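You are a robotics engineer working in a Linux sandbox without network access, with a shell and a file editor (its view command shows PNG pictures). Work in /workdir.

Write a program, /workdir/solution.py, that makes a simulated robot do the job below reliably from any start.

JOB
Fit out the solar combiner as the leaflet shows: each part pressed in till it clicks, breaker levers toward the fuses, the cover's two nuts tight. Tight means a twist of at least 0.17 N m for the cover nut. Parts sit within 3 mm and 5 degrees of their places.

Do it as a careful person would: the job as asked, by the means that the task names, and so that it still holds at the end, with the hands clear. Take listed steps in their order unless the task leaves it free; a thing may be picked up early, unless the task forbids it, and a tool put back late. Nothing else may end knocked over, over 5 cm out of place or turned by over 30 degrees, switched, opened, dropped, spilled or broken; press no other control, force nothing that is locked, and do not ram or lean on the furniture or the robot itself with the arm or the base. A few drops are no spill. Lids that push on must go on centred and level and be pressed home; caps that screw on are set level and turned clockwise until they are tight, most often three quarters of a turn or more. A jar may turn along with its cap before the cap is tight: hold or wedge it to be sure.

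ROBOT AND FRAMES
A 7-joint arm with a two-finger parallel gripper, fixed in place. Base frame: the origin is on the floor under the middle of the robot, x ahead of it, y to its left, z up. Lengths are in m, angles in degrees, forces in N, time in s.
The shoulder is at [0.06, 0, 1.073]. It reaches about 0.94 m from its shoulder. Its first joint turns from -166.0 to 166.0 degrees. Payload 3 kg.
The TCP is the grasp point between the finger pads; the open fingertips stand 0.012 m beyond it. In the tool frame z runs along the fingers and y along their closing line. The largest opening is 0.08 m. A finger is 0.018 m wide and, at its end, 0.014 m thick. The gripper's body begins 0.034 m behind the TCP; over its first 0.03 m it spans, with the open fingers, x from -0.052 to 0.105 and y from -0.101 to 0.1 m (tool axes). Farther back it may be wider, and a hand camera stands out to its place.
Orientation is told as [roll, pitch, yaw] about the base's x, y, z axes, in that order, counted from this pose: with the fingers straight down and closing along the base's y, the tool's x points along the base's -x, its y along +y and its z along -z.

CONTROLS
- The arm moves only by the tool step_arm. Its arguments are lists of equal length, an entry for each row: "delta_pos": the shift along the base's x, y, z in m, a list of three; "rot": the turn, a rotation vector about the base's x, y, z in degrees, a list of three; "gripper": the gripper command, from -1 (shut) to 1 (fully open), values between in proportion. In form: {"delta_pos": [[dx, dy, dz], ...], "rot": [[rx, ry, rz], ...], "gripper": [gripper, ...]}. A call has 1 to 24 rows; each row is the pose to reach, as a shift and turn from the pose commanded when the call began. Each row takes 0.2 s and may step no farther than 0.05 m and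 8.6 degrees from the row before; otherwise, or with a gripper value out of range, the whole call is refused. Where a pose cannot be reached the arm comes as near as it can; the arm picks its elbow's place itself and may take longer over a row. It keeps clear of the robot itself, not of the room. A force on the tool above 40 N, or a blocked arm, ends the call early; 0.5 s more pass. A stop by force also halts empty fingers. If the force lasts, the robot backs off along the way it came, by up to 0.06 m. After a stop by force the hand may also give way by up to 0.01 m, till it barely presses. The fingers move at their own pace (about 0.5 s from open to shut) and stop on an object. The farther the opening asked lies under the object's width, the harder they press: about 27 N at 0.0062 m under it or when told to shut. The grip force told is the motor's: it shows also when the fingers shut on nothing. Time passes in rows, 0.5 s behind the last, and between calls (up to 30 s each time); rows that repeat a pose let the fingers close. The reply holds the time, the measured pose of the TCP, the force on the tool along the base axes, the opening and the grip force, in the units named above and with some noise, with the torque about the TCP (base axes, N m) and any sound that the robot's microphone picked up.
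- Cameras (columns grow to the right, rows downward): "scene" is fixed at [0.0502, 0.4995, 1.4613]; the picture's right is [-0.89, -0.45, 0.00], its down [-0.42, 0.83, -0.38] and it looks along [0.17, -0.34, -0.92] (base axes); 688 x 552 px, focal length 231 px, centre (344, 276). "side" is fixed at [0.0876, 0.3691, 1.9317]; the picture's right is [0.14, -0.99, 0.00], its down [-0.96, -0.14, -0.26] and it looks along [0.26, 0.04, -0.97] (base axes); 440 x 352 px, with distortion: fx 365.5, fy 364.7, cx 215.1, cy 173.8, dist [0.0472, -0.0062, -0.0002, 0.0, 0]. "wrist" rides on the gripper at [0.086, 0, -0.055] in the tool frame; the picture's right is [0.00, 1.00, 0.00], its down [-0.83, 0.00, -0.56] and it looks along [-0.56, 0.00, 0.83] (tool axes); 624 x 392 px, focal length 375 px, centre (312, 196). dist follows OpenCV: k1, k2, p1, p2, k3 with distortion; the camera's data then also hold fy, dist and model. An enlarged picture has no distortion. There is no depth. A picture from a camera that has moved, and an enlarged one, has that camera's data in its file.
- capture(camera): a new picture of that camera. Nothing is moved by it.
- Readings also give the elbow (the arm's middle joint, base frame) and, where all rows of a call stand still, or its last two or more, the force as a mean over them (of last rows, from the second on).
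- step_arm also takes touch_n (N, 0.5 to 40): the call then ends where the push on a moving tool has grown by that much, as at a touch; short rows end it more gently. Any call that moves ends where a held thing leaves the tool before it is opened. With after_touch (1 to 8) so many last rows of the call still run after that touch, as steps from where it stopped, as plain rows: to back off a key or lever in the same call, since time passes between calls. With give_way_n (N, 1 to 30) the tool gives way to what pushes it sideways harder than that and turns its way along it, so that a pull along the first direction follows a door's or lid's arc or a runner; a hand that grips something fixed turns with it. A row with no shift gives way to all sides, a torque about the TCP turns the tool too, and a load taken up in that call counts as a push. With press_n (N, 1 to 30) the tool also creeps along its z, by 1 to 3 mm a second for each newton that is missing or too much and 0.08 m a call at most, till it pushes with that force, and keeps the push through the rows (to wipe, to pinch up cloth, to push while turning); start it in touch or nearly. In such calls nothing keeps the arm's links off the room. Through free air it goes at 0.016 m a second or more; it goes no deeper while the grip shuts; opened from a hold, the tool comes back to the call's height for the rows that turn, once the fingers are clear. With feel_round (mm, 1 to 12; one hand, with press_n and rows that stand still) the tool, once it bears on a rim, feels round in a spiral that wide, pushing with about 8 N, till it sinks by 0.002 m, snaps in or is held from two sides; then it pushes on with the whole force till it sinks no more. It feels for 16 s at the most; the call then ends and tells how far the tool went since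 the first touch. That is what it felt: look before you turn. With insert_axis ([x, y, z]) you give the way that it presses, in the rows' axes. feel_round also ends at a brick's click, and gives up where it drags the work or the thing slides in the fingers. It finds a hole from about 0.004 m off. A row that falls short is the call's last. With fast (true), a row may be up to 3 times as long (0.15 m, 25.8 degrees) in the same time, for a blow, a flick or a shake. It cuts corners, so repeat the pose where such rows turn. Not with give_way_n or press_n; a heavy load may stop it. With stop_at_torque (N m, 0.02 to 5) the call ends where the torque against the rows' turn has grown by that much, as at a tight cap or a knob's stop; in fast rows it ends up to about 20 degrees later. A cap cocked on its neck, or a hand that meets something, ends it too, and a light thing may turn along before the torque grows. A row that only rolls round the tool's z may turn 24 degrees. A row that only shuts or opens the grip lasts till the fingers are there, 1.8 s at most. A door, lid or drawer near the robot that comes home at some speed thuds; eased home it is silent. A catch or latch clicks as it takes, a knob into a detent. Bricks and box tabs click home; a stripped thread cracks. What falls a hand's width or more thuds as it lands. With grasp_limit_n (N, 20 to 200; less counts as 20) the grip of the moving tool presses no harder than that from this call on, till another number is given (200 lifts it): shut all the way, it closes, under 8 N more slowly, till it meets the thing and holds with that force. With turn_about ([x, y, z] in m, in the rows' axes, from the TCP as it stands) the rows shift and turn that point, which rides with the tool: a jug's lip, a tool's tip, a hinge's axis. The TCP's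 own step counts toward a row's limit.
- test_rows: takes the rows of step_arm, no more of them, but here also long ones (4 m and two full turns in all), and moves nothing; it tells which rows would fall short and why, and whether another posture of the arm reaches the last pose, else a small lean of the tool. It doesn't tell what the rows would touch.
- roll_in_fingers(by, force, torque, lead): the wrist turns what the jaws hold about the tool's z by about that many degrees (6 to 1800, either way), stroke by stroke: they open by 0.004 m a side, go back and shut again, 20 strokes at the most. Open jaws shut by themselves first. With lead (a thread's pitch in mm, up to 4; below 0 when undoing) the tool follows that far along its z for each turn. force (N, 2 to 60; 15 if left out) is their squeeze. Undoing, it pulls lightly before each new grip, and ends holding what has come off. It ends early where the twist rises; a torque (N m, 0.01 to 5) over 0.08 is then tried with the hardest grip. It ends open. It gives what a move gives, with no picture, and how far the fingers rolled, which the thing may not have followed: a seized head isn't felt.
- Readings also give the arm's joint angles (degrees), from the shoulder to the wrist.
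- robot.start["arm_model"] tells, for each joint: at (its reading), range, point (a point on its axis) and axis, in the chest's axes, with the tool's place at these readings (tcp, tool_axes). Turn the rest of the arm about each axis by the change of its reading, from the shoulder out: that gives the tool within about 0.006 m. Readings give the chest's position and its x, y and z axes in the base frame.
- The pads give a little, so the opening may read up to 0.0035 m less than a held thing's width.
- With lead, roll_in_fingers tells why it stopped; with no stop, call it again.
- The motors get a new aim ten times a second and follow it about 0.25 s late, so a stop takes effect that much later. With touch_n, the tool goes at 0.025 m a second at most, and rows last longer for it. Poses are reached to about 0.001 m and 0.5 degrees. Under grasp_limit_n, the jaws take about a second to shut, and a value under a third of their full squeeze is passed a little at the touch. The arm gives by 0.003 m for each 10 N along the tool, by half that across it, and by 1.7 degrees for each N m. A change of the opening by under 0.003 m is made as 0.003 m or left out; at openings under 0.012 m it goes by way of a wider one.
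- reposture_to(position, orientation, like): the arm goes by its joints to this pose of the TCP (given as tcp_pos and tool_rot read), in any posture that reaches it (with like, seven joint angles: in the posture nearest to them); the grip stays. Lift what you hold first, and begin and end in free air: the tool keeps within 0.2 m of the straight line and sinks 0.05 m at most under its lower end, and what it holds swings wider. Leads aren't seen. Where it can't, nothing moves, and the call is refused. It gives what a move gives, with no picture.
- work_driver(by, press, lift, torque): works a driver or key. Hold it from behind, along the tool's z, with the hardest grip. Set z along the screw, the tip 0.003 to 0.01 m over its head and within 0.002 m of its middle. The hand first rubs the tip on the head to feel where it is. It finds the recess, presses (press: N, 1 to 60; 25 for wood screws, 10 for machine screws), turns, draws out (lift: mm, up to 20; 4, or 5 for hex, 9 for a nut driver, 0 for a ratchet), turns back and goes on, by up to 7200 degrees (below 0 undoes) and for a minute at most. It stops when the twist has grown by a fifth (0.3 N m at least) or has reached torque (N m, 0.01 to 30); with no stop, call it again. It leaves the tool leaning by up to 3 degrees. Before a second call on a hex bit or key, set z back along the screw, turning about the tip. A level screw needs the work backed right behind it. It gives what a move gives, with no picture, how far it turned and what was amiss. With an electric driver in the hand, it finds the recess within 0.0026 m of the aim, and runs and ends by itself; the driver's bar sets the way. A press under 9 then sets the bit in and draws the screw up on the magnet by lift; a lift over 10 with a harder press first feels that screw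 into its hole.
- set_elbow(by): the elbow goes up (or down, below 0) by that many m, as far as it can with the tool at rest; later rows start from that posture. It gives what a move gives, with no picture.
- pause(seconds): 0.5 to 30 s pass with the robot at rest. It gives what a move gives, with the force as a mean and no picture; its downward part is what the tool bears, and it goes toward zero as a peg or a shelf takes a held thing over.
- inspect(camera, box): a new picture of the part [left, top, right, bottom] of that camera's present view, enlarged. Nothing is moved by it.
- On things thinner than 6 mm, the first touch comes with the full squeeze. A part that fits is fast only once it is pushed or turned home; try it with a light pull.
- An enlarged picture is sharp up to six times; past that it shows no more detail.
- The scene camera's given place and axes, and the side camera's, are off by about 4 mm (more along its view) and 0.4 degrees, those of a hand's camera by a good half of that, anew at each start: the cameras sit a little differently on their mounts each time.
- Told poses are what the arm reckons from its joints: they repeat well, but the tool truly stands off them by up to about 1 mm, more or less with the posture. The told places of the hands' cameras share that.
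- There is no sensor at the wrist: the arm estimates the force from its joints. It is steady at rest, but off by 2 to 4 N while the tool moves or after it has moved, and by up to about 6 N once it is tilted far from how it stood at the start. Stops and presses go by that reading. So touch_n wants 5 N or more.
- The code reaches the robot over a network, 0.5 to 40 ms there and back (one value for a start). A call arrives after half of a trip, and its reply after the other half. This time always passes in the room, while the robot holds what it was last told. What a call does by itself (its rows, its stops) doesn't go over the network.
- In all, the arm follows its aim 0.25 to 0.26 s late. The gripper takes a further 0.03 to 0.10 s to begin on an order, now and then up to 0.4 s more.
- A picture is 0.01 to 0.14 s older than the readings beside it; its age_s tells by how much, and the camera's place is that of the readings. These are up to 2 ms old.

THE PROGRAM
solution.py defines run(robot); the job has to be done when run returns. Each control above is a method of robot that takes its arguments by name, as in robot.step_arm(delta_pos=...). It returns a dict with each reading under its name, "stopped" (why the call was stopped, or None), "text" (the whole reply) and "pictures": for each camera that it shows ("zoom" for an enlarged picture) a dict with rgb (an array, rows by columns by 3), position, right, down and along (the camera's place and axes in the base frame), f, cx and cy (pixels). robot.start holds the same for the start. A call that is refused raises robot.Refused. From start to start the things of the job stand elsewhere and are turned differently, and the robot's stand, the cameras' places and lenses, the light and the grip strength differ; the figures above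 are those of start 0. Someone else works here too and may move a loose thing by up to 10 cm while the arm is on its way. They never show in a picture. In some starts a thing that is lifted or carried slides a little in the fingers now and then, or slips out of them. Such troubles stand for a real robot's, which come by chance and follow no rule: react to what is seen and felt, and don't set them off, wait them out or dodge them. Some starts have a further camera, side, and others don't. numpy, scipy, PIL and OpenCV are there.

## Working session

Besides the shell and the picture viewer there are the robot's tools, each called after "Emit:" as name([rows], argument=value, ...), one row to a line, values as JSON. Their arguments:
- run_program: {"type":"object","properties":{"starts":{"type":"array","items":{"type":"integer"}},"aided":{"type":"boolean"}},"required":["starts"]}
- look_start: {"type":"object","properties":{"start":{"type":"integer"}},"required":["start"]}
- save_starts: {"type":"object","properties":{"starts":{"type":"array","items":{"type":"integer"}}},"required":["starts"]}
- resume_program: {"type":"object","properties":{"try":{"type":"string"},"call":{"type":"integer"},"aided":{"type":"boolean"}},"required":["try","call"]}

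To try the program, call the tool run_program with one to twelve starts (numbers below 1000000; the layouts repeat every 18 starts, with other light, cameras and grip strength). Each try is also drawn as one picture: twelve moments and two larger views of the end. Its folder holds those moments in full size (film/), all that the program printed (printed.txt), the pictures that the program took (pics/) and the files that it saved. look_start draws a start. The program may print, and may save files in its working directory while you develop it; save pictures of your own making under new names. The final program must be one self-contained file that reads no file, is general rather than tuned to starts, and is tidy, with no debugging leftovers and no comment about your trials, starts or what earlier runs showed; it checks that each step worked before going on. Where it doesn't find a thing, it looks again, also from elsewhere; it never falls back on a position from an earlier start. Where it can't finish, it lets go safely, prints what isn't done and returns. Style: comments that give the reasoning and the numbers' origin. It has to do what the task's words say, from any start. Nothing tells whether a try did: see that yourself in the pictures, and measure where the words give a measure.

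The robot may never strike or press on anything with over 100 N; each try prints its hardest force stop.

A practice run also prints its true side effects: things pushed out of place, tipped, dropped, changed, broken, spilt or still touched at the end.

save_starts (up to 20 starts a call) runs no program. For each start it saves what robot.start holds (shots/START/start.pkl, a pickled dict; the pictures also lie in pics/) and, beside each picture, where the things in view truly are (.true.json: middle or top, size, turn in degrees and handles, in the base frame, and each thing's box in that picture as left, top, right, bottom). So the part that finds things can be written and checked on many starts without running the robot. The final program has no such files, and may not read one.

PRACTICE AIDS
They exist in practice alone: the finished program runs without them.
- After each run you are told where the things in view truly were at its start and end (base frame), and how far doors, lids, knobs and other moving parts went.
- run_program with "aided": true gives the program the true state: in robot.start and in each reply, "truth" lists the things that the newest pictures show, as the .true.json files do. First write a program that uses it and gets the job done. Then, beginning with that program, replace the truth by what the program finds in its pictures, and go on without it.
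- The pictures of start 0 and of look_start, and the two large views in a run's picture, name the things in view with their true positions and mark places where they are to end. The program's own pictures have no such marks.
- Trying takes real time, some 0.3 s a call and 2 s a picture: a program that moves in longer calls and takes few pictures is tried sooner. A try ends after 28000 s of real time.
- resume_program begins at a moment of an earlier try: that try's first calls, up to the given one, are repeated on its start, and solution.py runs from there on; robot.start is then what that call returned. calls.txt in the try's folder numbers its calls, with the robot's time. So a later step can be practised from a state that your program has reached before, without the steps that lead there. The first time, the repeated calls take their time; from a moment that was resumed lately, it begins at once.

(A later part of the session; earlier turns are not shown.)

```bash
cd /workdir && cat src/x_dev.py src/e4.py src/e7.py; for s in 22 31 33 34 35; do echo "#### $s"; grep -n -E "DROP|FAILED|HUNT|TROUBLE|NOPLAN|=====|LOST" runs/023_start$s/trace.txt | cut -c1-170; done | head -220
```

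```text
# ---- development wrapper (not in the final program)
import pickle, time
class Rec:
    def __init__(s, robot):
        s.r=robot; s.start=robot.start; s.Refused=robot.Refused; s.pics=[]; s.n=0; s.f=open('trace.txt','w'); s.truth=robot.start.get('truth'); s.last=robot.start
    def __getattr__(s,name):
        def call(**k):
            r=getattr(s.r,name)(**k); s.n+=1
            if r.get('truth'): s.truth=r['truth']
            if r.get('pictures') and name in('capture','inspect'):
                p=dict(next(iter(r['pictures'].values()))); p['rgb']=cv2.imencode('.png',p['rgb'])[1]
                p.update(call=s.n,truth=r.get('truth'),tcp_pos=s.last['tcp_pos'],tool_rot=s.last['tool_rot'],width=s.last['width'],camera=k.get('camera'))
                s.pics.append(p); s.f.write(f'[{s.n}] {name} pic {len(s.pics)-1}\n')
            elif 'tcp_pos' in r:
                s.last=r
                o={a:b for a,b in k.items() if a not in('delta_pos','rot','gripper')}
                extra=[l for l in r['text'].split('\n') if l.split(':')[0] not in ('t','tcp_pos','tool_rot','ft_force','moment','width','grip_force','joint angles','elbow','chest position','chest axes',"joints allow a turn about the tool's z of")]
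                d=(len(k['delta_pos']),np.round(np.array(k['delta_pos'][-1])*1000,1).tolist()) if 'delta_pos' in k else ''
                s.f.write(f"[{s.n}] t{r['t']} {name.replace('step_arm','')} {d} {o or ''} z{r['tcp_pos'][2]} F{r['ft_force']} M{r['moment']} w{r['width']} g{r['grip_force']} {[e for e in extra if not e.startswith('mean force')] or ''} || p{r['tcp_pos']} r{r['tool_rot']} j{np.round(r['joint angles']).astype(int).tolist()}\n")
            else: s.f.write(f"[{s.n}] {name} {r.get('text')}\n")
            s.f.flush(); return r
        return call
    def say(s,*a): s.f.write('## '+' '.join(str(x) for x in a)+'\n'); s.f.flush()
    def save(s,**k): pickle.dump(dict(pics=s.pics,fits=FITS,snaps=SNAPS,**k),open('log.pkl','wb'))

REC=None
NM={'blue string fuse':'blue fuse','yellow string fuse':'yellow fuse','circuit breaker':'breaker','red surge plug':'red plug','green surge plug':'green plug'}
def say(*a):
    if REC: REC.say(*a)
def brief(p): return str((p[:3,3]*1000).round(1).tolist())+str(Rotation.from_matrix(p[:3,:3]).as_rotvec(degrees=True).round(1).tolist())
def miss(kind,at):
    T=[t for t in (REC.truth or []) if NM.get(t['name'],t['name'])==kind.name]
    if not T: return ''
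    c=apply(at,kind.bulk.middle); t=min(T,key=lambda t:np.linalg.norm(c-t['centre']))
    return 'true-est '+str(((np.array(t['centre'])-c)@REC.job.bench.box[:3,:3]*1000).round(1).tolist())+f" z {t['centre'][2]} tilt {t.get('tilt')}"
SNAPS=[]
def snap(thing,step):
    j=REC.job; B=j.bench; row=lambda t:(t.kind.name,t.at.copy(),t.score)
    SNAPS.append(dict(thing=B.things.index(thing),step=STEPS.index(step),things=[row(t) for t in B.things],fitted=[row(t) for t in B.fitted],leaflet=B.leaflet,ground=list(j.planner.ground)))
FITS=[]
def keep(what,kind,before,after):
    if REC: FITS.append(dict(what=what,kind=kind and kind.name,before=before,after=after,pic=len(REC.pics)-1))
import traceback
def run(robot):
    global REC
    REC=robot=Rec(robot); job=REC.job=Job(robot); t0=time.time(); k=-1
    try:
        job.scout.begin(robot.start); say('box',brief(job.bench.box),brief(job.arm.mount),[(t.kind.name,round(t.score,2)) for t in job.bench.things])
        for k in range(len(STEPS)):
            say('=====',k,STEPS[k].kind.name,round(time.time()-t0))
            job.do(STEPS[k:])
        print('done',round(time.time()-t0))
    except Exception as e:
        say('END',traceback.format_exc()); print('END',k,repr(e)[:150])
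    robot.save(box=job.bench.box,mount=job.arm.mount)
import traceback
class DropJob(Job):
    rng=None; P=0.3
    def carry(self, goal, via=None):
        arm=self.arm; tool=self.grasp.tool
        rows=self.planner.path(arm.pose,tool(goal),arm.opening,(self.held.kind.bulk,self.grasp.grip),via if via is None else tool(via))
        if self.rng.random()>self.P*min(1.3,len(rows)/13) or self.count>=2: return Job.carry(self,goal,via)
        self.count+=1
        k=int(self.rng.integers(len(rows))); k0=max(0,k-8)
        if k0: arm.follow(rows[:k0])
        rr=rows[k0:k+2]; g=min(1,2*(self.grasp.width+.012)/OPEN-1); n=max(0,len(rr)-2)
        arm.holding=False
        arm.note(self.robot.step_arm(delta_pos=[(p[:3,3]-arm.commanded[:3,3]).tolist() for p in rr+rr[-1:]],
            rot=[turn_between(arm.commanded,p).tolist() for p in rr+rr[-1:]],gripper=[-1]*n+[g]*(len(rr)+1-n)))
        arm.opening=arm.width
        say('DROP',self.held.kind.name,(apply(inverse(self.bench.box),self.held_at()[:3,3])/MM).round().tolist(),'pic',len(REC.pics))
        raise Trouble('the part slipped out of the fingers')
def run(robot):
    global REC
    REC=robot=Rec(robot); job=REC.job=DropJob(robot); t0=time.time(); k=-1; bad=[]
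    job.rng=np.random.default_rng(int(robot.start['pictures']['wrist']['rgb'].sum())+SEED)
    try:
        job.scout.begin(robot.start); say('box',brief(job.bench.box),brief(job.arm.mount),[(t.kind.name,round(t.score,2)) for t in job.bench.things])
        while len(job.bench.fitted)<len(STEPS):
            k=len(job.bench.fitted); job.count=0
            say('=====',k,STEPS[k].kind.name,round(time.time()-t0))
            try: job.do(STEPS[k:])
            except Trouble as t:
                say('FAILED',k,t); bad.append(k)
                if len(bad)>2: break
                job.recover()
                if len(job.bench.fitted)==k: job.bench.fitted.append(Thing(STEPS[k].kind,shift(9,9),1))
        print('done',bad,round(time.time()-t0))
    except Exception as e:
        say('END',traceback.format_exc()); print('END',k,repr(e)[:150])
    robot.save(box=job.bench.box,mount=job.arm.mount)
SEED=0
#### 22
21:## ===== 0 red plug 72
75:## DROP red plug [37.0, -12.0, 59.0] pic 19
76:## TROUBLE the part slipped out of the fingers
77:## LOST at [37.0, -12.0, 59.0]
86:## HUNT red plug (0.73, '[60.5, -32.5, 27.0][-139.8, -2.6, -110.8]', 'true-est [0.3, -0.0, -1.1] z 0.76 tilt 77')
139:## DROP red plug [-214.0, 2.0, 40.0] pic 37
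140:## TROUBLE the part slipped out of the fingers
141:## LOST at [-214.0, 2.0, 40.0]
151:## HUNT red plug (np.float64(0.38), '[-203.6, 12.7, 9.6][87.6, 60.6, -93.9]', 'true-est [-0.7, -1.0, -0.7] z 0.749 tilt 90')
282:## ===== 1 green plug 1200
318:## DROP green plug [-228.0, -18.0, 63.0] pic 77
319:## TROUBLE the part slipped out of the fingers
320:## LOST at [-228.0, -18.0, 63.0]
329:## HUNT green plug (np.float64(0.42), '[-228.4, 5.0, -5.0][-50.7, -58.0, -72.0]', 'true-est [0.6, -1.6, 5.0] z 0.749 tilt 90')
371:## DROP green plug [-239.0, -50.0, 46.0] pic 90
372:## TROUBLE the part slipped out of the fingers
373:## LOST at [-239.0, -50.0, 46.0]
382:## HUNT green plug (np.float64(0.57), '[-218.8, -49.1, 12.1][118.9, -30.5, 121.7]', 'true-est [-0.6, -2.1, -3.2] z 0.749 tilt 90')
398:## TROUBLE the green plug lies on something
475:## ===== 2 red plug 2405
541:## HUNT red plug (np.float64(0.66), '[107.9, -30.7, 15.8][109.9, 2.5, -140.5]', 'true-est [5.4, 0.3, -2.6] z 0.76 tilt 77')
678:## HUNT red plug (np.float64(0.41), '[53.4, -41.1, 42.5][134.2, 6.3, 113.7]', 'true-est [7.1, 9.8, -18.3] z 0.76 tilt 77')
679:## TROUBLE no red plug is to be seen
739:## HUNT red plug (np.float64(0.38), '[106.3, -42.5, 36.1][-5.4, -82.3, 4.7]', 'true-est [7.5, 10.7, -19.9] z 0.76 tilt 77')
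740:## TROUBLE no red plug is to be seen
800:## HUNT red plug (np.float64(0.39), '[53.4, -41.2, 42.9][134.1, 6.5, 113.9]', 'true-est [7.1, 9.9, -18.8] z 0.76 tilt 77')
801:## TROUBLE no red plug is to be seen
861:## HUNT red plug (np.float64(0.38), '[64.9, -43.1, 1.4][-50.1, 57.3, -60.1]', 'true-est [-3.3, 8.9, 10.1] z 0.76 tilt 77')
862:## TROUBLE no red plug is to be seen
922:## HUNT red plug (np.float64(0.35), '[65.9, -45.2, 5.8][52.8, 53.2, 81.6]', 'true-est [-3.8, 12.9, 3.8] z 0.76 tilt 77')
923:## TROUBLE no red plug is to be seen
983:## HUNT red plug (np.float64(0.37), '[106.0, -19.2, 27.2][-57.6, -64.0, 73.3]', 'true-est [7.6, -11.2, -12.7] z 0.76 tilt 77')
984:## TROUBLE no red plug is to be seen
1044:## HUNT red plug (np.float64(0.39), '[53.4, -41.2, 42.7][134.1, 6.4, 114.1]', 'true-est [7.1, 9.8, -18.6] z 0.76 tilt 77')
1045:## TROUBLE no red plug is to be seen
1105:## HUNT red plug (np.float64(0.39), '[53.0, -41.0, 42.3][-4.5, 97.6, -5.2]', 'true-est [7.3, 10.0, -18.9] z 0.76 tilt 77')
1106:## TROUBLE no red plug is to be seen
1107:## FAILED 2 no red plug is to be seen
1109:## ===== 3 breaker 4698
1123:## DROP breaker [242.0, -72.0, 98.0] pic 378
1124:## TROUBLE the part slipped out of the fingers
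1125:## LOST at [242.0, -72.0, 98.0]
1147:## DROP breaker [161.0, -16.0, 126.0] pic 384
1148:## TROUBLE the part slipped out of the fingers
1149:## LOST at [161.0, -16.0, 126.0]
1192:## ===== 4 breaker 4751
1206:## DROP breaker [195.0, -83.0, 33.0] pic 396
1207:## TROUBLE the part slipped out of the fingers
1208:## LOST at [195.0, -83.0, 33.0]
1231:## DROP breaker [45.0, 40.0, 53.0] pic 402
1232:## TROUBLE the part slipped out of the fingers
1233:## LOST at [45.0, 40.0, 53.0]
1242:## HUNT breaker (0.61, '[54.0, 39.0, 36.3][4.6, 85.5, -3.3]', 'true-est [0.4, -1.1, 0.6] z 0.78 tilt 84')
1246:## NOPLAN breaker
1264:## TROUBLE the hand stopped 10 mm and 0 degrees short
1291:## TROUBLE the hand stopped 10 mm and 1 degrees short
1318:## TROUBLE the hand stopped 11 mm and 0 degrees short
1347:## TROUBLE the hand stopped 10 mm and 1 degrees short
1374:## TROUBLE the hand stopped 11 mm and 1 degrees short
1397:## TROUBLE the part slipped out of the fingers
1398:## FAILED 4 the part slipped out of the fingers
1399:## LOST at [221.0, -28.0, 39.0]
1408:## HUNT breaker (0.63, '[276.7, -71.6, 7.9][-58.3, -74.1, -62.2]', 'true-est [-0.9, 0.8, -0.3] z 0.749 tilt 90')
1409:## ===== 5 breaker 4908
1424:## DROP breaker [289.0, -84.0, 71.0] pic 440
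1425:## TROUBLE the part slipped out of the fingers
1426:## LOST at [289.0, -84.0, 71.0]
1435:## HUNT breaker (0.56, '[281.2, -91.4, 11.5][-56.8, -78.0, -55.0]', 'true-est [-0.6, 0.6, -1.8] z 0.749 tilt 90')
1486:## DROP breaker [187.0, -38.0, 50.0] pic 452
1487:## TROUBLE the part slipped out of the fingers
1488:## LOST at [187.0, -38.0, 50.0]
1514:## TROUBLE the hand stopped 12 mm and 1 degrees short
1541:## TROUBLE the hand stopped 12 mm and 0 degrees short
1568:## TROUBLE the hand stopped 13 mm and 1 degrees short
1598:## TROUBLE the hand stopped 12 mm and 0 degrees short
1625:## TROUBLE the hand stopped 12 mm and 0 degrees short
1652:## TROUBLE the hand stopped 12 mm and 0 degrees short
1653:## FAILED 5 the hand stopped 12 mm and 0 degrees short
#### 31
27:## ===== 0 red plug 126
44:## DROP red plug [-217.0, 46.0, 29.0] pic 16
45:## TROUBLE the part slipped out of the fingers
46:## LOST at [-217.0, 46.0, 29.0]
55:## HUNT red plug (np.float64(0.69), '[-213.1, -7.6, 12.6][-71.2, -71.8, -67.4]', 'true-est [0.2, 0.9, -2.4] z 0.749 tilt 90')
128:## ===== 1 green plug 443
146:## DROP green plug [-319.0, 14.0, 32.0] pic 36
147:## TROUBLE the part slipped out of the fingers
148:## LOST at [-319.0, 14.0, 32.0]
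174:## DROP green plug [-311.0, 15.0, 38.0] pic 43
175:## TROUBLE the part slipped out of the fingers
176:## LOST at [-311.0, 15.0, 38.0]
255:## ===== 2 red plug 735
308:## DROP red plug [-23.0, 40.0, 54.0] pic 69
309:## TROUBLE the part slipped out of the fingers
310:## LOST at [-23.0, 40.0, 54.0]
319:## HUNT red plug (0.67, '[-32.0, 58.8, 35.7][-125.5, -3.7, -125.4]', 'true-est [0.5, 0.0, 0.1] z 0.776 tilt 90')
377:## DROP red plug [-23.0, 40.0, 53.0] pic 84
378:## TROUBLE the part slipped out of the fingers
379:## LOST at [-23.0, 40.0, 53.0]
388:## HUNT red plug (0.66, '[32.9, 56.0, 36.7][99.8, -44.4, 98.5]', 'true-est [0.3, -0.3, -0.5] z 0.776 tilt 90')
456:## ===== 3 breaker 1181
489:## TROUBLE the hand stopped 8 mm and 2 degrees short
493:## DROP breaker [-85.0, 51.0, 126.0] pic 105
494:## TROUBLE the part slipped out of the fingers
495:## LOST at [-85.0, 51.0, 126.0]
505:## HUNT breaker (0.69, '[-104.2, 76.7, 23.8][28.4, 0.4, 9.9]', 'true-est [0.3, -0.1, 0.5] z 0.797 tilt 28')
509:## NOPLAN breaker
544:## ===== 4 breaker 1447
548:## NOPLAN breaker
563:## DROP breaker [342.0, -11.0, 101.0] pic 119
564:## TROUBLE the part slipped out of the fingers
565:## LOST at [342.0, -11.0, 101.0]
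607:## ===== 5 breaker 1565
617:## TROUBLE the fingers missed the breaker
653:## HUNT breaker (0.64, '[-134.3, 104.1, 33.5][44.9, -99.4, 91.6]', 'true-est [0.6, -1.0, -0.8] z 0.771 tilt 93')
664:## TROUBLE the fingers missed the breaker
680:## TROUBLE the fingers missed the breaker
694:## TROUBLE the fingers missed the breaker
711:## TROUBLE the fingers missed the breaker
727:## TROUBLE the fingers missed the breaker
743:## TROUBLE the fingers missed the breaker
757:## TROUBLE the fingers missed the breaker
758:## FAILED 5 the fingers missed the breaker
763:## ===== 6 comb bar 2346
797:## DROP comb bar [-338.0, 60.0, 34.0] pic 178
798:## TROUBLE the part slipped out of the fingers
799:## LOST at [-338.0, 60.0, 34.0]
822:## DROP comb bar [-341.0, 65.0, 34.0] pic 184
823:## TROUBLE the part slipped out of the fingers
824:## LOST at [-341.0, 65.0, 34.0]
889:## ===== 7 blue fuse 3452
905:## DROP blue fuse [-227.0, -89.0, 55.0] pic 199
906:## TROUBLE the part slipped out of the fingers
907:## LOST at [-227.0, -89.0, 55.0]
974:## ===== 8 yellow fuse 3517
1010:## ===== 9 yellow fuse 3541
1046:## ===== 10 blue fuse 3563
1080:## ===== 11 fuse guard 3583
1116:## ===== 12 clear cover 3610
1131:## DROP clear cover [50.0, 25.0, 131.0] pic 240
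1132:## TROUBLE the part slipped out of the fingers
1133:## LOST at [50.0, 25.0, 131.0]
1141:## HUNT clear cover (0.72, '[38.3, 58.5, 36.1][8.1, 28.7, 147.6]', 'true-est [0.4, 0.9, -0.1] z 0.82 tilt 20')
1177:## ===== 13 cover nut 3673
1194:## DROP cover nut [234.0, -40.0, 34.0] pic 252
1195:## TROUBLE the part slipped out of the fingers
1196:## LOST at [234.0, -40.0, 34.0]
1250:## ===== 14 cover nut 3771
1273:## TROUBLE the fingers missed the cover nut
1340:## HUNT cover nut (np.float64(0.41), '[38.6, -124.7, 0.7][-72.5, 8.6, -83.1]', 'true-est [-4.6, -0.1, 5.2] z 0.751 tilt 90')
1347:## HUNT cover nut (np.float64(0.47), '[47.4, -128.1, 11.1][-94.1, -2.6, 36.1]', 'true-est [0.4, -1.1, 0.1] z 0.751 tilt 90')
1352:## NOPLAN cover nut
1353:## TROUBLE the cover nut cannot be reached
1361:## NOPLAN cover nut
1362:## TROUBLE the cover nut cannot be reached
1371:## NOPLAN cover nut
1372:## TROUBLE the cover nut cannot be reached
1381:## NOPLAN cover nut
1382:## TROUBLE the cover nut cannot be reached
1391:## NOPLAN cover nut
1398:## TROUBLE the cover nut cannot be reached
1406:## NOPLAN cover nut
1410:## TROUBLE the cover nut cannot be reached
1422:## NOPLAN cover nut
1423:## TROUBLE the cover nut cannot be reached
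1424:## FAILED 14 the cover nut cannot be reached
#### 33
29:## ===== 0 red plug 163
65:## DROP red plug [-107.0, -4.0, 130.0] pic 20
66:## TROUBLE the part slipped out of the fingers
67:## LOST at [-107.0, -4.0, 130.0]
110:## DROP red plug [-94.0, 11.0, 130.0] pic 30
111:## TROUBLE the part slipped out of the fingers
112:## LOST at [-94.0, 11.0, 130.0]
121:## HUNT red plug (np.float64(0.22), '[-156.4, -123.7, 119.1][-14.3, -82.6, 55.8]', 'true-est [-92.6, 5.3, -106.1] z 0.758 tilt 90')
128:## HUNT red plug None
200:## ===== 1 green plug 696
217:## DROP green plug [-222.0, 19.0, 87.0] pic 53
218:## TROUBLE the part slipped out of the fingers
219:## LOST at [-222.0, 19.0, 87.0]
230:## HUNT green plug (np.float64(0.56), '[-198.0, 90.9, 9.4][64.6, -70.4, 63.2]', 'true-est [-0.1, -0.5, -1.0] z 0.749 tilt 90')
242:## TROUBLE the green plug is not where it was
280:## DROP green plug [-199.0, -159.0, 35.0] pic 67
281:## TROUBLE the part slipped out of the fingers
282:## LOST at [-199.0, -159.0, 35.0]
346:## ===== 2 red plug 1367
364:## TROUBLE the red plug lies on something
422:## ===== 3 breaker 1572
456:## ===== 4 breaker 1612
491:## ===== 5 breaker 1654
526:## ===== 6 comb bar 1698
542:## DROP comb bar [250.0, -120.0, 61.0] pic 116
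543:## TROUBLE the part slipped out of the fingers
544:## LOST at [250.0, -120.0, 61.0]
554:## HUNT comb bar (0.4, '[216.7, -107.0, 2.8][-22.7, 33.0, -92.6]', 'true-est [1.9, 2.5, -14.6] z 0.746 tilt 90')
561:## HUNT comb bar (np.float64(0.39), '[206.3, -106.3, 20.9][-90.2, 102.5, -48.2]', 'true-est [7.6, 0.4, -1.7] z 0.746 tilt 90')
621:## ===== 7 blue fuse 2183
637:## DROP blue fuse [-48.0, -52.0, 67.0] pic 134
638:## TROUBLE the part slipped out of the fingers
639:## LOST at [-48.0, -52.0, 67.0]
649:## HUNT blue fuse (0.61, '[-87.2, -48.7, 16.4][-9.8, -9.9, 110.1]', 'true-est [0.1, 0.2, 1.4] z 0.758 tilt 13')
653:## NOPLAN blue fuse
695:## ===== 8 yellow fuse 2317
725:## ===== 9 yellow fuse 2375
761:## ===== 10 blue fuse 2436
765:## NOPLAN blue fuse
789:## NOPLAN blue fuse
805:## DROP cover nut [153.0, -17.0, 86.0] pic 165
806:## TROUBLE the part slipped out of the fingers
807:## LOST at [153.0, -17.0, 86.0]
816:## HUNT cover nut (np.float64(0.52), '[109.8, 63.9, 82.2][109.3, -45.9, 28.0]', 'true-est [151.9, -62.5, -66.1] z 0.751 tilt 90')
820:## NOPLAN blue fuse
849:## NOPLAN blue fuse
853:## NOPLAN clear cover
854:## TROUBLE the blue fuse cannot be reached
861:## NOPLAN blue fuse
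865:## NOPLAN clear cover
866:## TROUBLE the blue fuse cannot be reached
874:## NOPLAN blue fuse
```

```bash
cd /workdir && sed -n 1246,1292p runs/023_start22/trace.txt | cut -c1-330; echo; sed -n 607,682p runs/023_start31/trace.txt | cut -c1-250
```

```text
## NOPLAN breaker
[965] t2596.3  (12, [-163.8, -312.0, -3.2])  z0.9571 F[2.4, 1.3, 0.5] M[-0.09, 0.28, 0.09] w0.0798 g0.0  || p[0.5899, -0.2974, 0.9571] r[0.1, 24.1, -29.3] j[-35, 32, 7, 88, -3, 85, 2]
[966] capture pic 406
## examined breaker [(0.8, 'true-est [0.0, 0.1, 0.1] z 0.777 tilt 0')]
## move breaker 0 0 45 True from [399.0, -128.0, 37.0]
[967] t2601.3  (16, [-7.0, 3.4, -81.2])  z0.8761 F[0.7, 0.7, 2.2] M[-0.04, 0.01, 0.03] w0.0666 g0.1  || p[0.5829, -0.2945, 0.8761] r[-0.1, 0.1, 62.8] j[-50, 26, 21, 116, -14, 40, -83]
[968] capture pic 407
## hover (0.8, '[-0.2, 0.4, -0.3][0.4, -0.2, -0.4]', 'true-est [0.3, -0.2, 0.4] z 0.777 tilt 0')
[969] t2605.5  (16, [0.3, 0.8, -75.5]) {'touch_n': 8} z0.8005 F[1.1, 1.8, 3.0] M[-0.23, -0.04, 0.04] w0.0666 g0.0  || p[0.5836, -0.2928, 0.8005] r[-0.1, 0.1, 62.2] j[-47, 35, 17, 115, -18, 33, -79]
[970] t2607.1  (1, [0.0, 0.0, 0.0])  z0.8005 F[1.0, 1.4, 1.6] M[-0.18, 0.02, -0.06] w0.045 g26.9  || p[0.5836, -0.2928, 0.8005] r[-0.1, 0.1, 61.8] j[-47, 35, 17, 115, -18, 33, -79]
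[971] t2608.6  (4, [-0.0, 0.0, 25.0])  z0.8253 F[0.1, 1.0, -1.2] M[-0.24, 0.08, 0.03] w0.045 g27.2  || p[0.5832, -0.2932, 0.8253] r[0.0, 0.1, 61.8] j[-48, 32, 18, 116, -17, 35, -80]
[972] capture pic 408
## grip 0.82 0.82  [0.4, -0.1, -0.0][0.2, 0.1, 0.2] true-est [0.5, 0.2, 0.7] z 0.802 tilt 0
[973] t2613.2  (17, [167.6, 353.3, 29.0])  z0.8546 F[0.6, 1.4, -0.3] M[-0.26, -0.06, 0.11] w0.045 g27.2  || p[0.7514, 0.0603, 0.8546] r[0.0, -0.2, 90.1] j[-18, 44, 28, 91, -25, 50, -71]
[974] capture pic 409
## grip 0.9 0.9  [0.6, -0.2, -0.2][0.2, -0.1, 0.4] true-est [-0.2, -0.1, 0.6] z 0.831 tilt 0
## box 0.63 [-0.1, -0.3, -0.0][-0.0, -0.0, -0.1]
[975] t2614.8  (3, [-1.0, -0.1, -20.1])  z0.8446 F[-1.3, 1.8, 19.0] M[-0.12, 0.51, -0.02] w0.045 g27.2  || p[0.7514, 0.061, 0.8446] r[0.6, -0.1, 89.5] j[-17, 46, 27, 90, -25, 51, -71]
## TROUBLE the hand stopped 10 mm and 0 degrees short
[976] t2615.8  (2, [1.0, 0.8, 30.1])  z0.8637 F[0.4, 1.3, -2.1] M[-0.14, -0.12, -0.04] w0.045 g26.9  || p[0.751, 0.0602, 0.8637] r[0.3, -0.2, 89.6] j[-18, 43, 28, 91, -24, 52, -71]
## LAYDOWN 0 [595.5, -230.1, 740.1][-0.2, -0.3, -179.6]
[977] t2620.4  (18, [-154.8, -290.5, -30.3])  z0.8343 F[0.5, 0.9, -0.6] M[0.01, -0.06, 0.0] w0.045 g26.4  || p[0.5957, -0.2297, 0.8343] r[0.0, 0.3, -0.1] j[-32, 27, 9, 120, -8, 34, -18]
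[978] capture pic 410
## grip 0.95 0.95  [0.5, 0.1, 0.1][0.1, -0.1, 0.1] true-est [-0.7, -1.2, 0.6] z 0.811 tilt 0
[979] t2621.7  (2, [0.4, -0.2, -13.2])  z0.8212 F[-0.4, 1.2, 0.6] M[-0.01, -0.16, 0.13] w0.045 g26.9  || p[0.5963, -0.2296, 0.8212] r[0.1, -0.2, -0.1] j[-32, 29, 9, 120, -8, 32, -18]
[980] t2624.9  (19, [-0.2, -0.3, -37.1]) {'touch_n': 6} z0.8007 F[0.5, 0.3, 1.2] M[-0.12, -0.11, 0.0] w0.0447 g26.5 ["stopped in row 12: the force on the tool changed by as much as was asked; the commanded pose now lies on the row's line, as far along as the tool got"] || p[0.5968, -0.2308, 0.8007] r[0.0, -0.1, 0.4] j[-32, 32, 8
[981] t2626.0  (1, [0.0, 0.0, 0.0])  z0.8007 F[0.8, 0.2, 1.0] M[-0.09, -0.1, -0.01] w0.0549 g0.0  || p[0.5968, -0.2308, 0.8007] r[0.0, -0.1, 0.4] j[-32, 32, 8, 119, -8, 30, -18]
[982] t2627.8  (5, [0.0, 0.0, 60.0])  z0.8602 F[-0.2, 1.5, 1.4] M[-0.09, -0.15, -0.01] w0.0549 g0.1  || p[0.5958, -0.2304, 0.8602] r[0.1, -0.1, 0.3] j[-33, 24, 10, 120, -6, 36, -19]
[983] t2634.1  (15, [-3.6, 29.8, 95.0])  z0.9556 F[2.1, -0.6, 0.3] M[0.08, 0.12, 0.17] w0.0798 g0.1  || p[0.5925, -0.2002, 0.9556] r[-0.4, 12.1, -83.3] j[-24, 15, 1, 116, 12, 56, 53]
[984] capture pic 411
## examined breaker [(0.83, 'true-est [-0.8, -0.4, -0.0] z 0.777 tilt 0')]
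## move breaker 0 0 45 True from [336.0, -115.0, 37.0]
[985] t2638.9  (15, [2.9, -30.6, -79.6])  z0.876 F[0.6, 1.1, 1.2] M[-0.15, 0.08, 0.02] w0.0669 g0.1  || p[0.5952, -0.231, 0.876] r[0.3, 0.0, 0.6] j[-33, 22, 9, 120, -5, 38, -20]
[986] capture pic 412
## hover (0.83, '[-0.7, 0.5, -0.2][0.6, 0.4, -0.0]', 'true-est [-0.9, -0.9, 0.2] z 0.777 tilt 0')
[987] t2643.1  (16, [0.7, 0.1, -75.2]) {'touch_n': 8} z0.8004 F[1.4, 1.0, 2.0] M[-0.15, 0.03, 0.04] w0.0669 g0.0  || p[0.5965, -0.2307, 0.8004] r[-0.2, 0.0, 0.5] j[-31, 32, 7, 119, -8, 30, -18]
[988] t2644.7  (1, [0.0, 0.0, 0.0])  z0.8004 F[1.3, 1.0, 1.9] M[-0.16, 0.03, 0.05] w0.0447 g26.9  || p[0.5964, -0.2308, 0.8004] r[-0.2, 0.0, 0.5] j[-31, 32, 7, 119, -8, 30, -18]
[989] t2646.2  (4, [-0.0, 0.1, 25.0])  z0.8258 F[0.0, 1.1, -0.9] M[-0.22, -0.05, 0.01] w0.0447 g26.7  || p[0.5966, -0.2305, 0.8258] r[-0.2, 0.0, 0.5] j[-31, 28, 8, 120, -7, 32, -19]
[990] capture pic 413
## grip 0.95 0.95  [0.1, -0.1, 0.2][0.0, 0.1, 0.1] true-est [-0.5, -0.4, -0.0] z 0.802 tilt 0
[991] t2651.1  (18, [154.0, 290.4, 28.2])  z0.8541 F[0.2, 1.7, 0.6] M[-0.16, -0.17, 0.08] w0.0447 g27.0  || p[0.7504, 0.0599, 0.8541] r[-0.1, 0.3, 90.2] j[-17, 44, 27, 92, -25, 50, -71]
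[992] capture pic 414
## grip 0.86 0.86  [0.6, -0.1, -0.3][-0.0, -0.3, 0.0] true-est [0.3, -0.3, 0.2] z 0.83 tilt 0
## box 0.63 [-0.1, -0.0, -0.0][-0.0, -0.0, -0.1]
[993] t2652.5  (2, [0.1, 0.2, -19.6])  z0.8443 F[-3.2, 3.1, 18.3] M[0.13, 0.36, 0.01] w0.0447 g26.9  || p[0.7516, 0.0621, 0.8443] r[0.5, -0.6, 89.7] j[-17, 46, 27, 91, -24, 50, -71]
## TROUBLE the hand stopped 10 mm and 1 degrees short
[994] t2653.6  (2, [1.1, 2.0, 29.8])  z0.8637 F[1.4, 1.1, -1.7] M[-0.02, -0.02, 0.06] w0.0447 g27.6  || p[0.7516, 0.0613, 0.8637] r[0.1, -0.5, 89.7] j[-18, 43, 28, 91, -23, 51, -72]

## ===== 5 breaker 1565
[422] t853.5  (15, [-86.3, 124.7, 100.2])  z0.9776 F[-0.3, -0.9, 0.2] M[0.0, -0.02, -0.2] w0.0797 g0.0  || p[0.4728, 0.5561, 0.9776] r[-0.2, 24.2, 53.2] j[62, 55, -18, 46, 13, 105, -5]
[423] capture pic 128
## examined breaker [(0.8, 'true-est [0.1, 0.5, -0.4] z 0.797 tilt 28')]
## move breaker 15 12 45 True from [-102.0, 59.0, 57.0]
[424] t861.2  (19, [-28.5, -33.0, -64.4])  z0.9136 F[-0.9, 0.9, 0.9] M[-0.13, -0.17, -0.13] w0.0597 g0.0  || p[0.4439, 0.5225, 0.9136] r[-29.1, 13.3, 158.6] j[57, 23, -7, 125, -27, 0, -83]
[425] capture pic 129
## hover (0.72, '[0.1, 0.5, -0.2][0.2, 0.6, -0.0]', 'true-est [-0.3, 0.1, -0.4] z 0.797 tilt 28')
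[426] t865.2  (16, [15.5, 15.1, -72.6]) {'touch_n': 8} z0.8412 F[-1.3, 0.9, -0.3] M[-0.08, -0.12, -0.26] w0.0597 g0.1  || p[0.4595, 0.5383, 0.8412] r[-29.4, 12.3, 159.0] j[57, 35, -8, 118, -28, -6, -82]
[427] t866.3  (1, [0.0, 0.0, 0.0])  z0.8408 F[-0.9, -0.1, -0.6] M[-0.2, -0.07, -0.3] w0.0093 g26.7  || p[0.4594, 0.5378, 0.8408] r[-29.7, 12.6, 158.9] j[58, 36, -9, 118, -28, -6, -81]
## TROUBLE the fingers missed the breaker
[428] t867.2  (1, [0.0, 0.0, 0.0])  z0.8408 F[-1.0, 0.2, -0.6] M[-0.17, -0.01, -0.26] w0.0154 g0.1  || p[0.4593, 0.5378, 0.8408] r[-29.7, 12.6, 158.9] j[58, 36, -9, 118, -28, -6, -81]
[429] t868.8  (5, [0.0, 0.0, 70.0])  z0.9108 F[-1.7, 1.7, -0.4] M[-0.05, -0.38, -0.35] w0.0154 g0.1  || p[0.4592, 0.5383, 0.9108] r[-29.7, 12.6, 158.8] j[52, 26, -1, 121, -28, 2, -84]
[430] t873.3  (19, [-51.1, -69.6, 104.4])  z1.0156 F[-0.4, 0.3, 0.1] M[0.04, -0.02, -0.19] w0.0795 g0.1  || p[0.408, 0.4686, 1.0156] r[0.1, -0.2, 53.3] j[67, 10, -15, 115, 3, 55, -2]
[431] capture pic 130
[432] t880.4  (11, [188.9, -246.2, 102.3])  z1.1177 F[-0.2, -0.9, -0.3] M[0.13, -0.02, -0.14] w0.0795 g0.0  || p[0.5973, 0.2218, 1.1177] r[0.1, 25.1, 45.1] j[48, 23, -29, 81, 0, 101, -26]
[433] capture pic 131
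[434] t883.0  (10, [-240.9, 240.9, 0.2])  z1.1178 F[-1.4, -0.2, -0.6] M[0.14, -0.14, -0.05] w0.0795 g0.1  || p[0.3557, 0.4636, 1.1178] r[0.0, 25.1, 45.1] j[70, 16, -16, 89, 8, 101, 8]
[435] capture pic 132
[436] t886.1  (12, [-263.0, 216.2, -3.1])  z1.115 F[0.1, -0.1, -0.1] M[0.09, 0.04, -0.19] w0.0795 g0.1  || p[0.0931, 0.6793, 1.115] r[0.0, 19.9, 44.9] j[86, 39, -6, 54, 16, 103, 38]
[437] capture pic 133
[438] t887.7  (5, [59.7, 60.6, -27.0])  z1.0876 F[-1.2, 0.9, 0.1] M[-0.08, 0.01, -0.08] w0.0795 g0.1  || p[0.1536, 0.7396, 1.0876] r[-0.2, 5.0, 45.4] j[86, 47, -8, 46, 9, 92, 35]
[439] capture pic 134
[440] t890.7  (12, [283.9, -195.7, 21.0])  z1.1087 F[-0.8, 0.2, -0.3] M[0.01, 0.16, -0.23] w0.0795 g0.1  || p[0.4365, 0.5441, 1.1087] r[0.3, 14.8, 44.6] j[66, 33, -18, 65, 11, 98, 5]
[441] capture pic 135
[442] t894.1  (10, [241.5, -240.6, -0.1])  z1.1084 F[-1.1, -0.4, 0.8] M[-0.09, -0.2, -0.22] w0.0795 g0.0  || p[0.678, 0.3048, 1.1084] r[-0.3, 15.3, 45.3] j[39, 42, -21, 50, 8, 103, -23]
[443] capture pic 136
[444] t920.9  (7, [18.0, -181.4, 9.5])  z1.1185 F[-0.9, -1.2, -0.3] M[0.22, -0.11, -0.29] w0.0795 g0.0  || p[0.6956, 0.1227, 1.1185] r[0.2, 25.0, 45.1] j[32, 38, -28, 58, 1, 107, -39]
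[445] capture pic 137
[446] t923.9  (8, [-183.5, 184.5, -0.6])  z1.1177 F[-1.9, 0.4, -2.2] M[-0.06, -0.12, -0.08] w0.0795 g0.1  || p[0.5132, 0.3067, 1.1177] r[-0.1, 25.0, 44.9] j[55, 16, -23, 90, 1, 100, -13]
[447] capture pic 138
[448] t926.6  (10, [-241.6, 240.8, 0.2])  z1.118 F[-1.0, 0.2, -0.4] M[0.11, -0.24, -0.28] w0.0795 g0.1  || p[0.2711, 0.5476, 1.118] r[-0.1, 25.0, 44.9] j[74, 22, -10, 79, 12, 102, 19]
[449] capture pic 139
[450] t928.2  (5, [81.6, 81.1, -9.4])  z1.1087 F[-1.0, 0.5, -0.1] M[-0.04, -0.24, -0.13] w0.0795 g0.0  || p[0.3527, 0.6283, 1.1087] r[0.2, 15.0, 45.0] j[68, 43, -10, 48, 11, 104, 17]
[451] capture pic 140
[452] t931.0  (10, [240.5, -240.0, -0.1])  z1.1085 F[-1.1, 0.0, 0.3] M[-0.11, -0.14, -0.15] w0.0795 g0.0  || p[0.5935, 0.3885, 1.1085] r[-0.1, 15.0, 45.0] j[49, 33, -19, 66, 7, 98, -13]
[453] capture pic 141
[454] t933.4  (9, [161.1, -206.4, -8.8])  z1.0997 F[-0.4, 0.1, -0.4] M[0.03, -0.09, -0.33] w0.0795 g0.0  || p[0.7545, 0.1823, 1.0997] r[-0.2, 9.7, 45.2] j[27, 44, -20, 50, 8, 96, -34]
[455] capture pic 142
[456] t957.0  (15, [-285.2, 368.7, -119.7])  z0.9799 F[-1.7, -0.4, -0.6] M[-0.04, -0.17, -0.07] w0.0795 g0.0  || p[0.4687, 0.5512, 0.9799] r[0.0, 24.2, 53.4] j[60, 52, -12, 51, 8, 102, -3]
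[457] capture pic 143
[458] t961.8  (20, [39.5, -7.2, -3.9])  z0.9762 F[0.1, 0.4, 0.3] M[-0.18, -0.05, -0.19] w0.0795 g0.1  || p[0.5089, 0.5441, 0.9762] r[0.1, 11.9, 173.4] j[53, 30, 0, 93, -13, 52, -114]
[459] capture pic 144
[460] t966.5  (20, [-95.6, 13.1, -9.6])  z0.9667 F[-1.6, 0.4, -0.8] M[-0.06, -0.18, -0.05] w0.0795 g0.1  || p[0.4133, 0.5571, 0.9667] r[0.2, 2.9, 34.8] j[70, 27, -15, 97, 9, 60, 17]
[461] t968.7  (8, [-28.0, 1.1, -3.7])  z0.9627 F[-1.9, 0.1, 0.7] M[0.09, -0.25, -0.22] w0.0795 g0.1  || p[0.3851, 0.5581, 0.9627] r[-0.1, -0.4, -6.8] j[80, 25, -22, 103, 11, 54, 60]
[462] capture pic 145
## HUNT breaker (0.64, '[-134.3, 104.1, 33.5][44.9, -99.4, 91.6]', 'true-est [0.6, -1.0, -0.8] z 0.771 tilt 93')
[463] t994.2  (12, [47.7, -3.5, -12.6])  z0.9504 F[-1.1, -0.2, 0.4] M[0.13, -0.08, -0.16] w0.0795 g0.1  || p[0.4334, 0.5545, 0.9504] r[0.1, 12.3, 56.2] j[66, 36, -12, 83, 7, 74, -4]
[464] capture pic 146
## examined breaker [(0.75, 'true-est [0.7, -0.8, -0.7] z 0.771 tilt 93')]
## move breaker -30 64 45 False from [-137.0, 67.0, 31.0]
[465] t1000.3  (10, [-31.8, 15.0, -80.4])  z0.8697 F[-1.4, 1.1, 0.0] M[0.02, -0.13, -0.15] w0.0666 g0.1  || p[0.4009, 0.5695, 0.8697] r[-42.0, -23.2, 58.5] j[103, 42, -41, 108, -38, 34, 54]
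[466] t1001.5 set_elbow  {'by': 0.15} z0.8697 F[-1.6, 1.2, 0.0] M[-0.09, 0.05, -0.24] w0.0666 g0.1 ['out of reach, approached as far as the arm can: row 1'] || p[0.4013, 0.5693, 0.8697] r[-42.0, -23.2, 58.5] j[91, 38, -28, 107, -50, 39, 61]
[467] capture pic 147
## hover (0.81, '[-0.3, -0.2, -0.8][0.0, -0.1, 0.0]', 'true-est [0.2, -1.6, -0.6] z 0.771 tilt 93')
[468] t1005.4  (16, [30.7, -3.6, -68.7]) {'touch_n': 8} z0.8005 F[-1.8, 1.7, -1.4] M[-0.17, -0.31, -0.18] w0.0666 g0.0  || p[0.4317, 0.5658, 0.8005] r[-42.0, -23.1, 58.9] j[88, 48, -28, 102, -52, 33, 64]
[469] t1006.5  (1, [0.0, 0.0, 0.0])  z0.8006 F[-1.8, 1.6, -1.4] M[-0.16, -0.3, -0.18] w0.0 g20.4  || p[0.4317, 0.5657, 0.8006] r[-42.0, -23.1, 58.9] j[88, 48, -28, 102, -52, 33, 64]
## TROUBLE the fingers missed the breaker
[470] t1007.5  (1, [0.0, 0.0, 0.0])  z0.8006 F[-1.9, 1.7, -1.3] M[-0.15, -0.31, -0.18] w0.0061 g0.0  || p[0.4317, 0.5657, 0.8006] r[-42.0, -23.1, 58.9] j[88, 48, -28, 102, -52, 33, 64]
[471] t1009.0  (5, [0.0, 0.0, 70.0])  z0.8702 F[0.6, 1.1, -0.2] M[-0.07, 0.07, -0.4] w0.0061 g0.1  || p[0.4314, 0.5658, 0.8702] r[-41.9, -23.0, 58.9] j[88, 39, -28, 105, -51, 37, 59]
[472] t1013.1  (17, [-25.7, 42.4, 135.3])  z1.0064 F[-1.1, 0.4, -0.1] M[-0.05, -0.24, -0.26] w0.0798 g0.0  || p[0.406, 0.6083, 1.0064] r[-0.2, 11.6, -34.0] j[67, 31, -12, 86, 20, 66, 82]
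[473] capture pic 148
[474] t1020.7  (20, [52.5, -34.6, -41.5])  z0.9645 F[-0.9, 1.2, -0.1] M[-0.08, 0.02, -0.01] w0.0798 g0.1  || p[0.4587, 0.5737, 0.9645] r[0.1, 12.1, 104.5] j[55, 38, 3, 78, -11, 73, -43]
[475] t1022.8  (8, [14.9, -11.2, -14.9])  z0.9501 F[-1.1, 0.5, 0.1] M[-0.09, 0.03, -0.15] w0.0798 g0.1  || p[0.4732, 0.5626, 0.9501] r[0.2, 12.2, 146.1] j[51, 34, 6, 89, -18, 59, -80]
[476] capture pic 149
## examined breaker [(0.65, 'true-est [0.8, -0.9, 0.1] z 0.771 tilt 93')]
## move breaker -30 64 45 False from [-137.0, 67.0, 31.0]
[477] t1030.2  (18, [-71.6, 7.1, -81.0])  z0.8693 F[-1.9, 1.7, -0.4] M[-0.26, -0.15, -0.17] w0.0669 g0.0  || p[0.4021, 0.5698, 0.8693] r[-42.1, -23.5, 58.7] j[104, 43, -43, 109, -36, 33, 53]
[478] t1031.6 set_elbow  {'by': 0.15} z0.8688 F[-0.7, 2.1, -0.3] M[-0.12, -0.02, -0.36] w0.0669 g0.0 ['out of reach, approached as far as the arm can: row 1'] || p[0.4023, 0.5698, 0.8688] r[-42.1, -23.6, 58.7] j[79, 35, -14, 106, -60, 44, 66]
[479] capture pic 150
## hover (0.83, '[-0.4, -0.6, -0.7][0.1, 0.1, 0.1]', 'true-est [0.0, -1.5, -0.0] z 0.771 tilt 93')
[480] t1035.4  (15, [29.9, -4.2, -68.3]) {'touch_n': 8} z0.8 F[-1.2, 2.5, -0.5] M[-0.48, -0.17, -0.25] w0.0669 g0.0  || p[0.4319, 0.5652, 0.8] r[-41.9, -23.0, 58.5] j[77, 45, -15, 101, -62, 40, 69]
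[481] t1036.5  (1, [0.0, 0.0, 0.0])  z0.8004 F[-1.3, 1.7, -0.9] M[-0.29, -0.08, -0.28] w0.0 g21.1  || p[0.432, 0.565, 0.8004] r[-41.9, -23.0, 58.6] j[77, 45, -15, 101, -62, 40, 69]
## TROUBLE the fingers missed the breaker
[482] t1037.4  (1, [0.0, 0.0, 0.0])  z0.8004 F[-1.3, 1.7, -0.9] M[-0.3, -0.08, -0.28] w0.0061 g0.1  || p[0.432, 0.5651, 0.8004] r[-41.9, -23.0, 58.6] j[77, 45, -15, 101, -62, 40, 69]
[483] t1039.0  (5, [0.0, 0.0, 70.0])  z0.8708 F[-0.7, 2.2, -0.4] M[-0.01, -0.18, -0.41] w0.0061 g0.1  || p[0.4315, 0.5652, 0.8708] r[-41.9, -23.0, 58.6] j[76, 36, -14, 104, -60, 43, 63]
```

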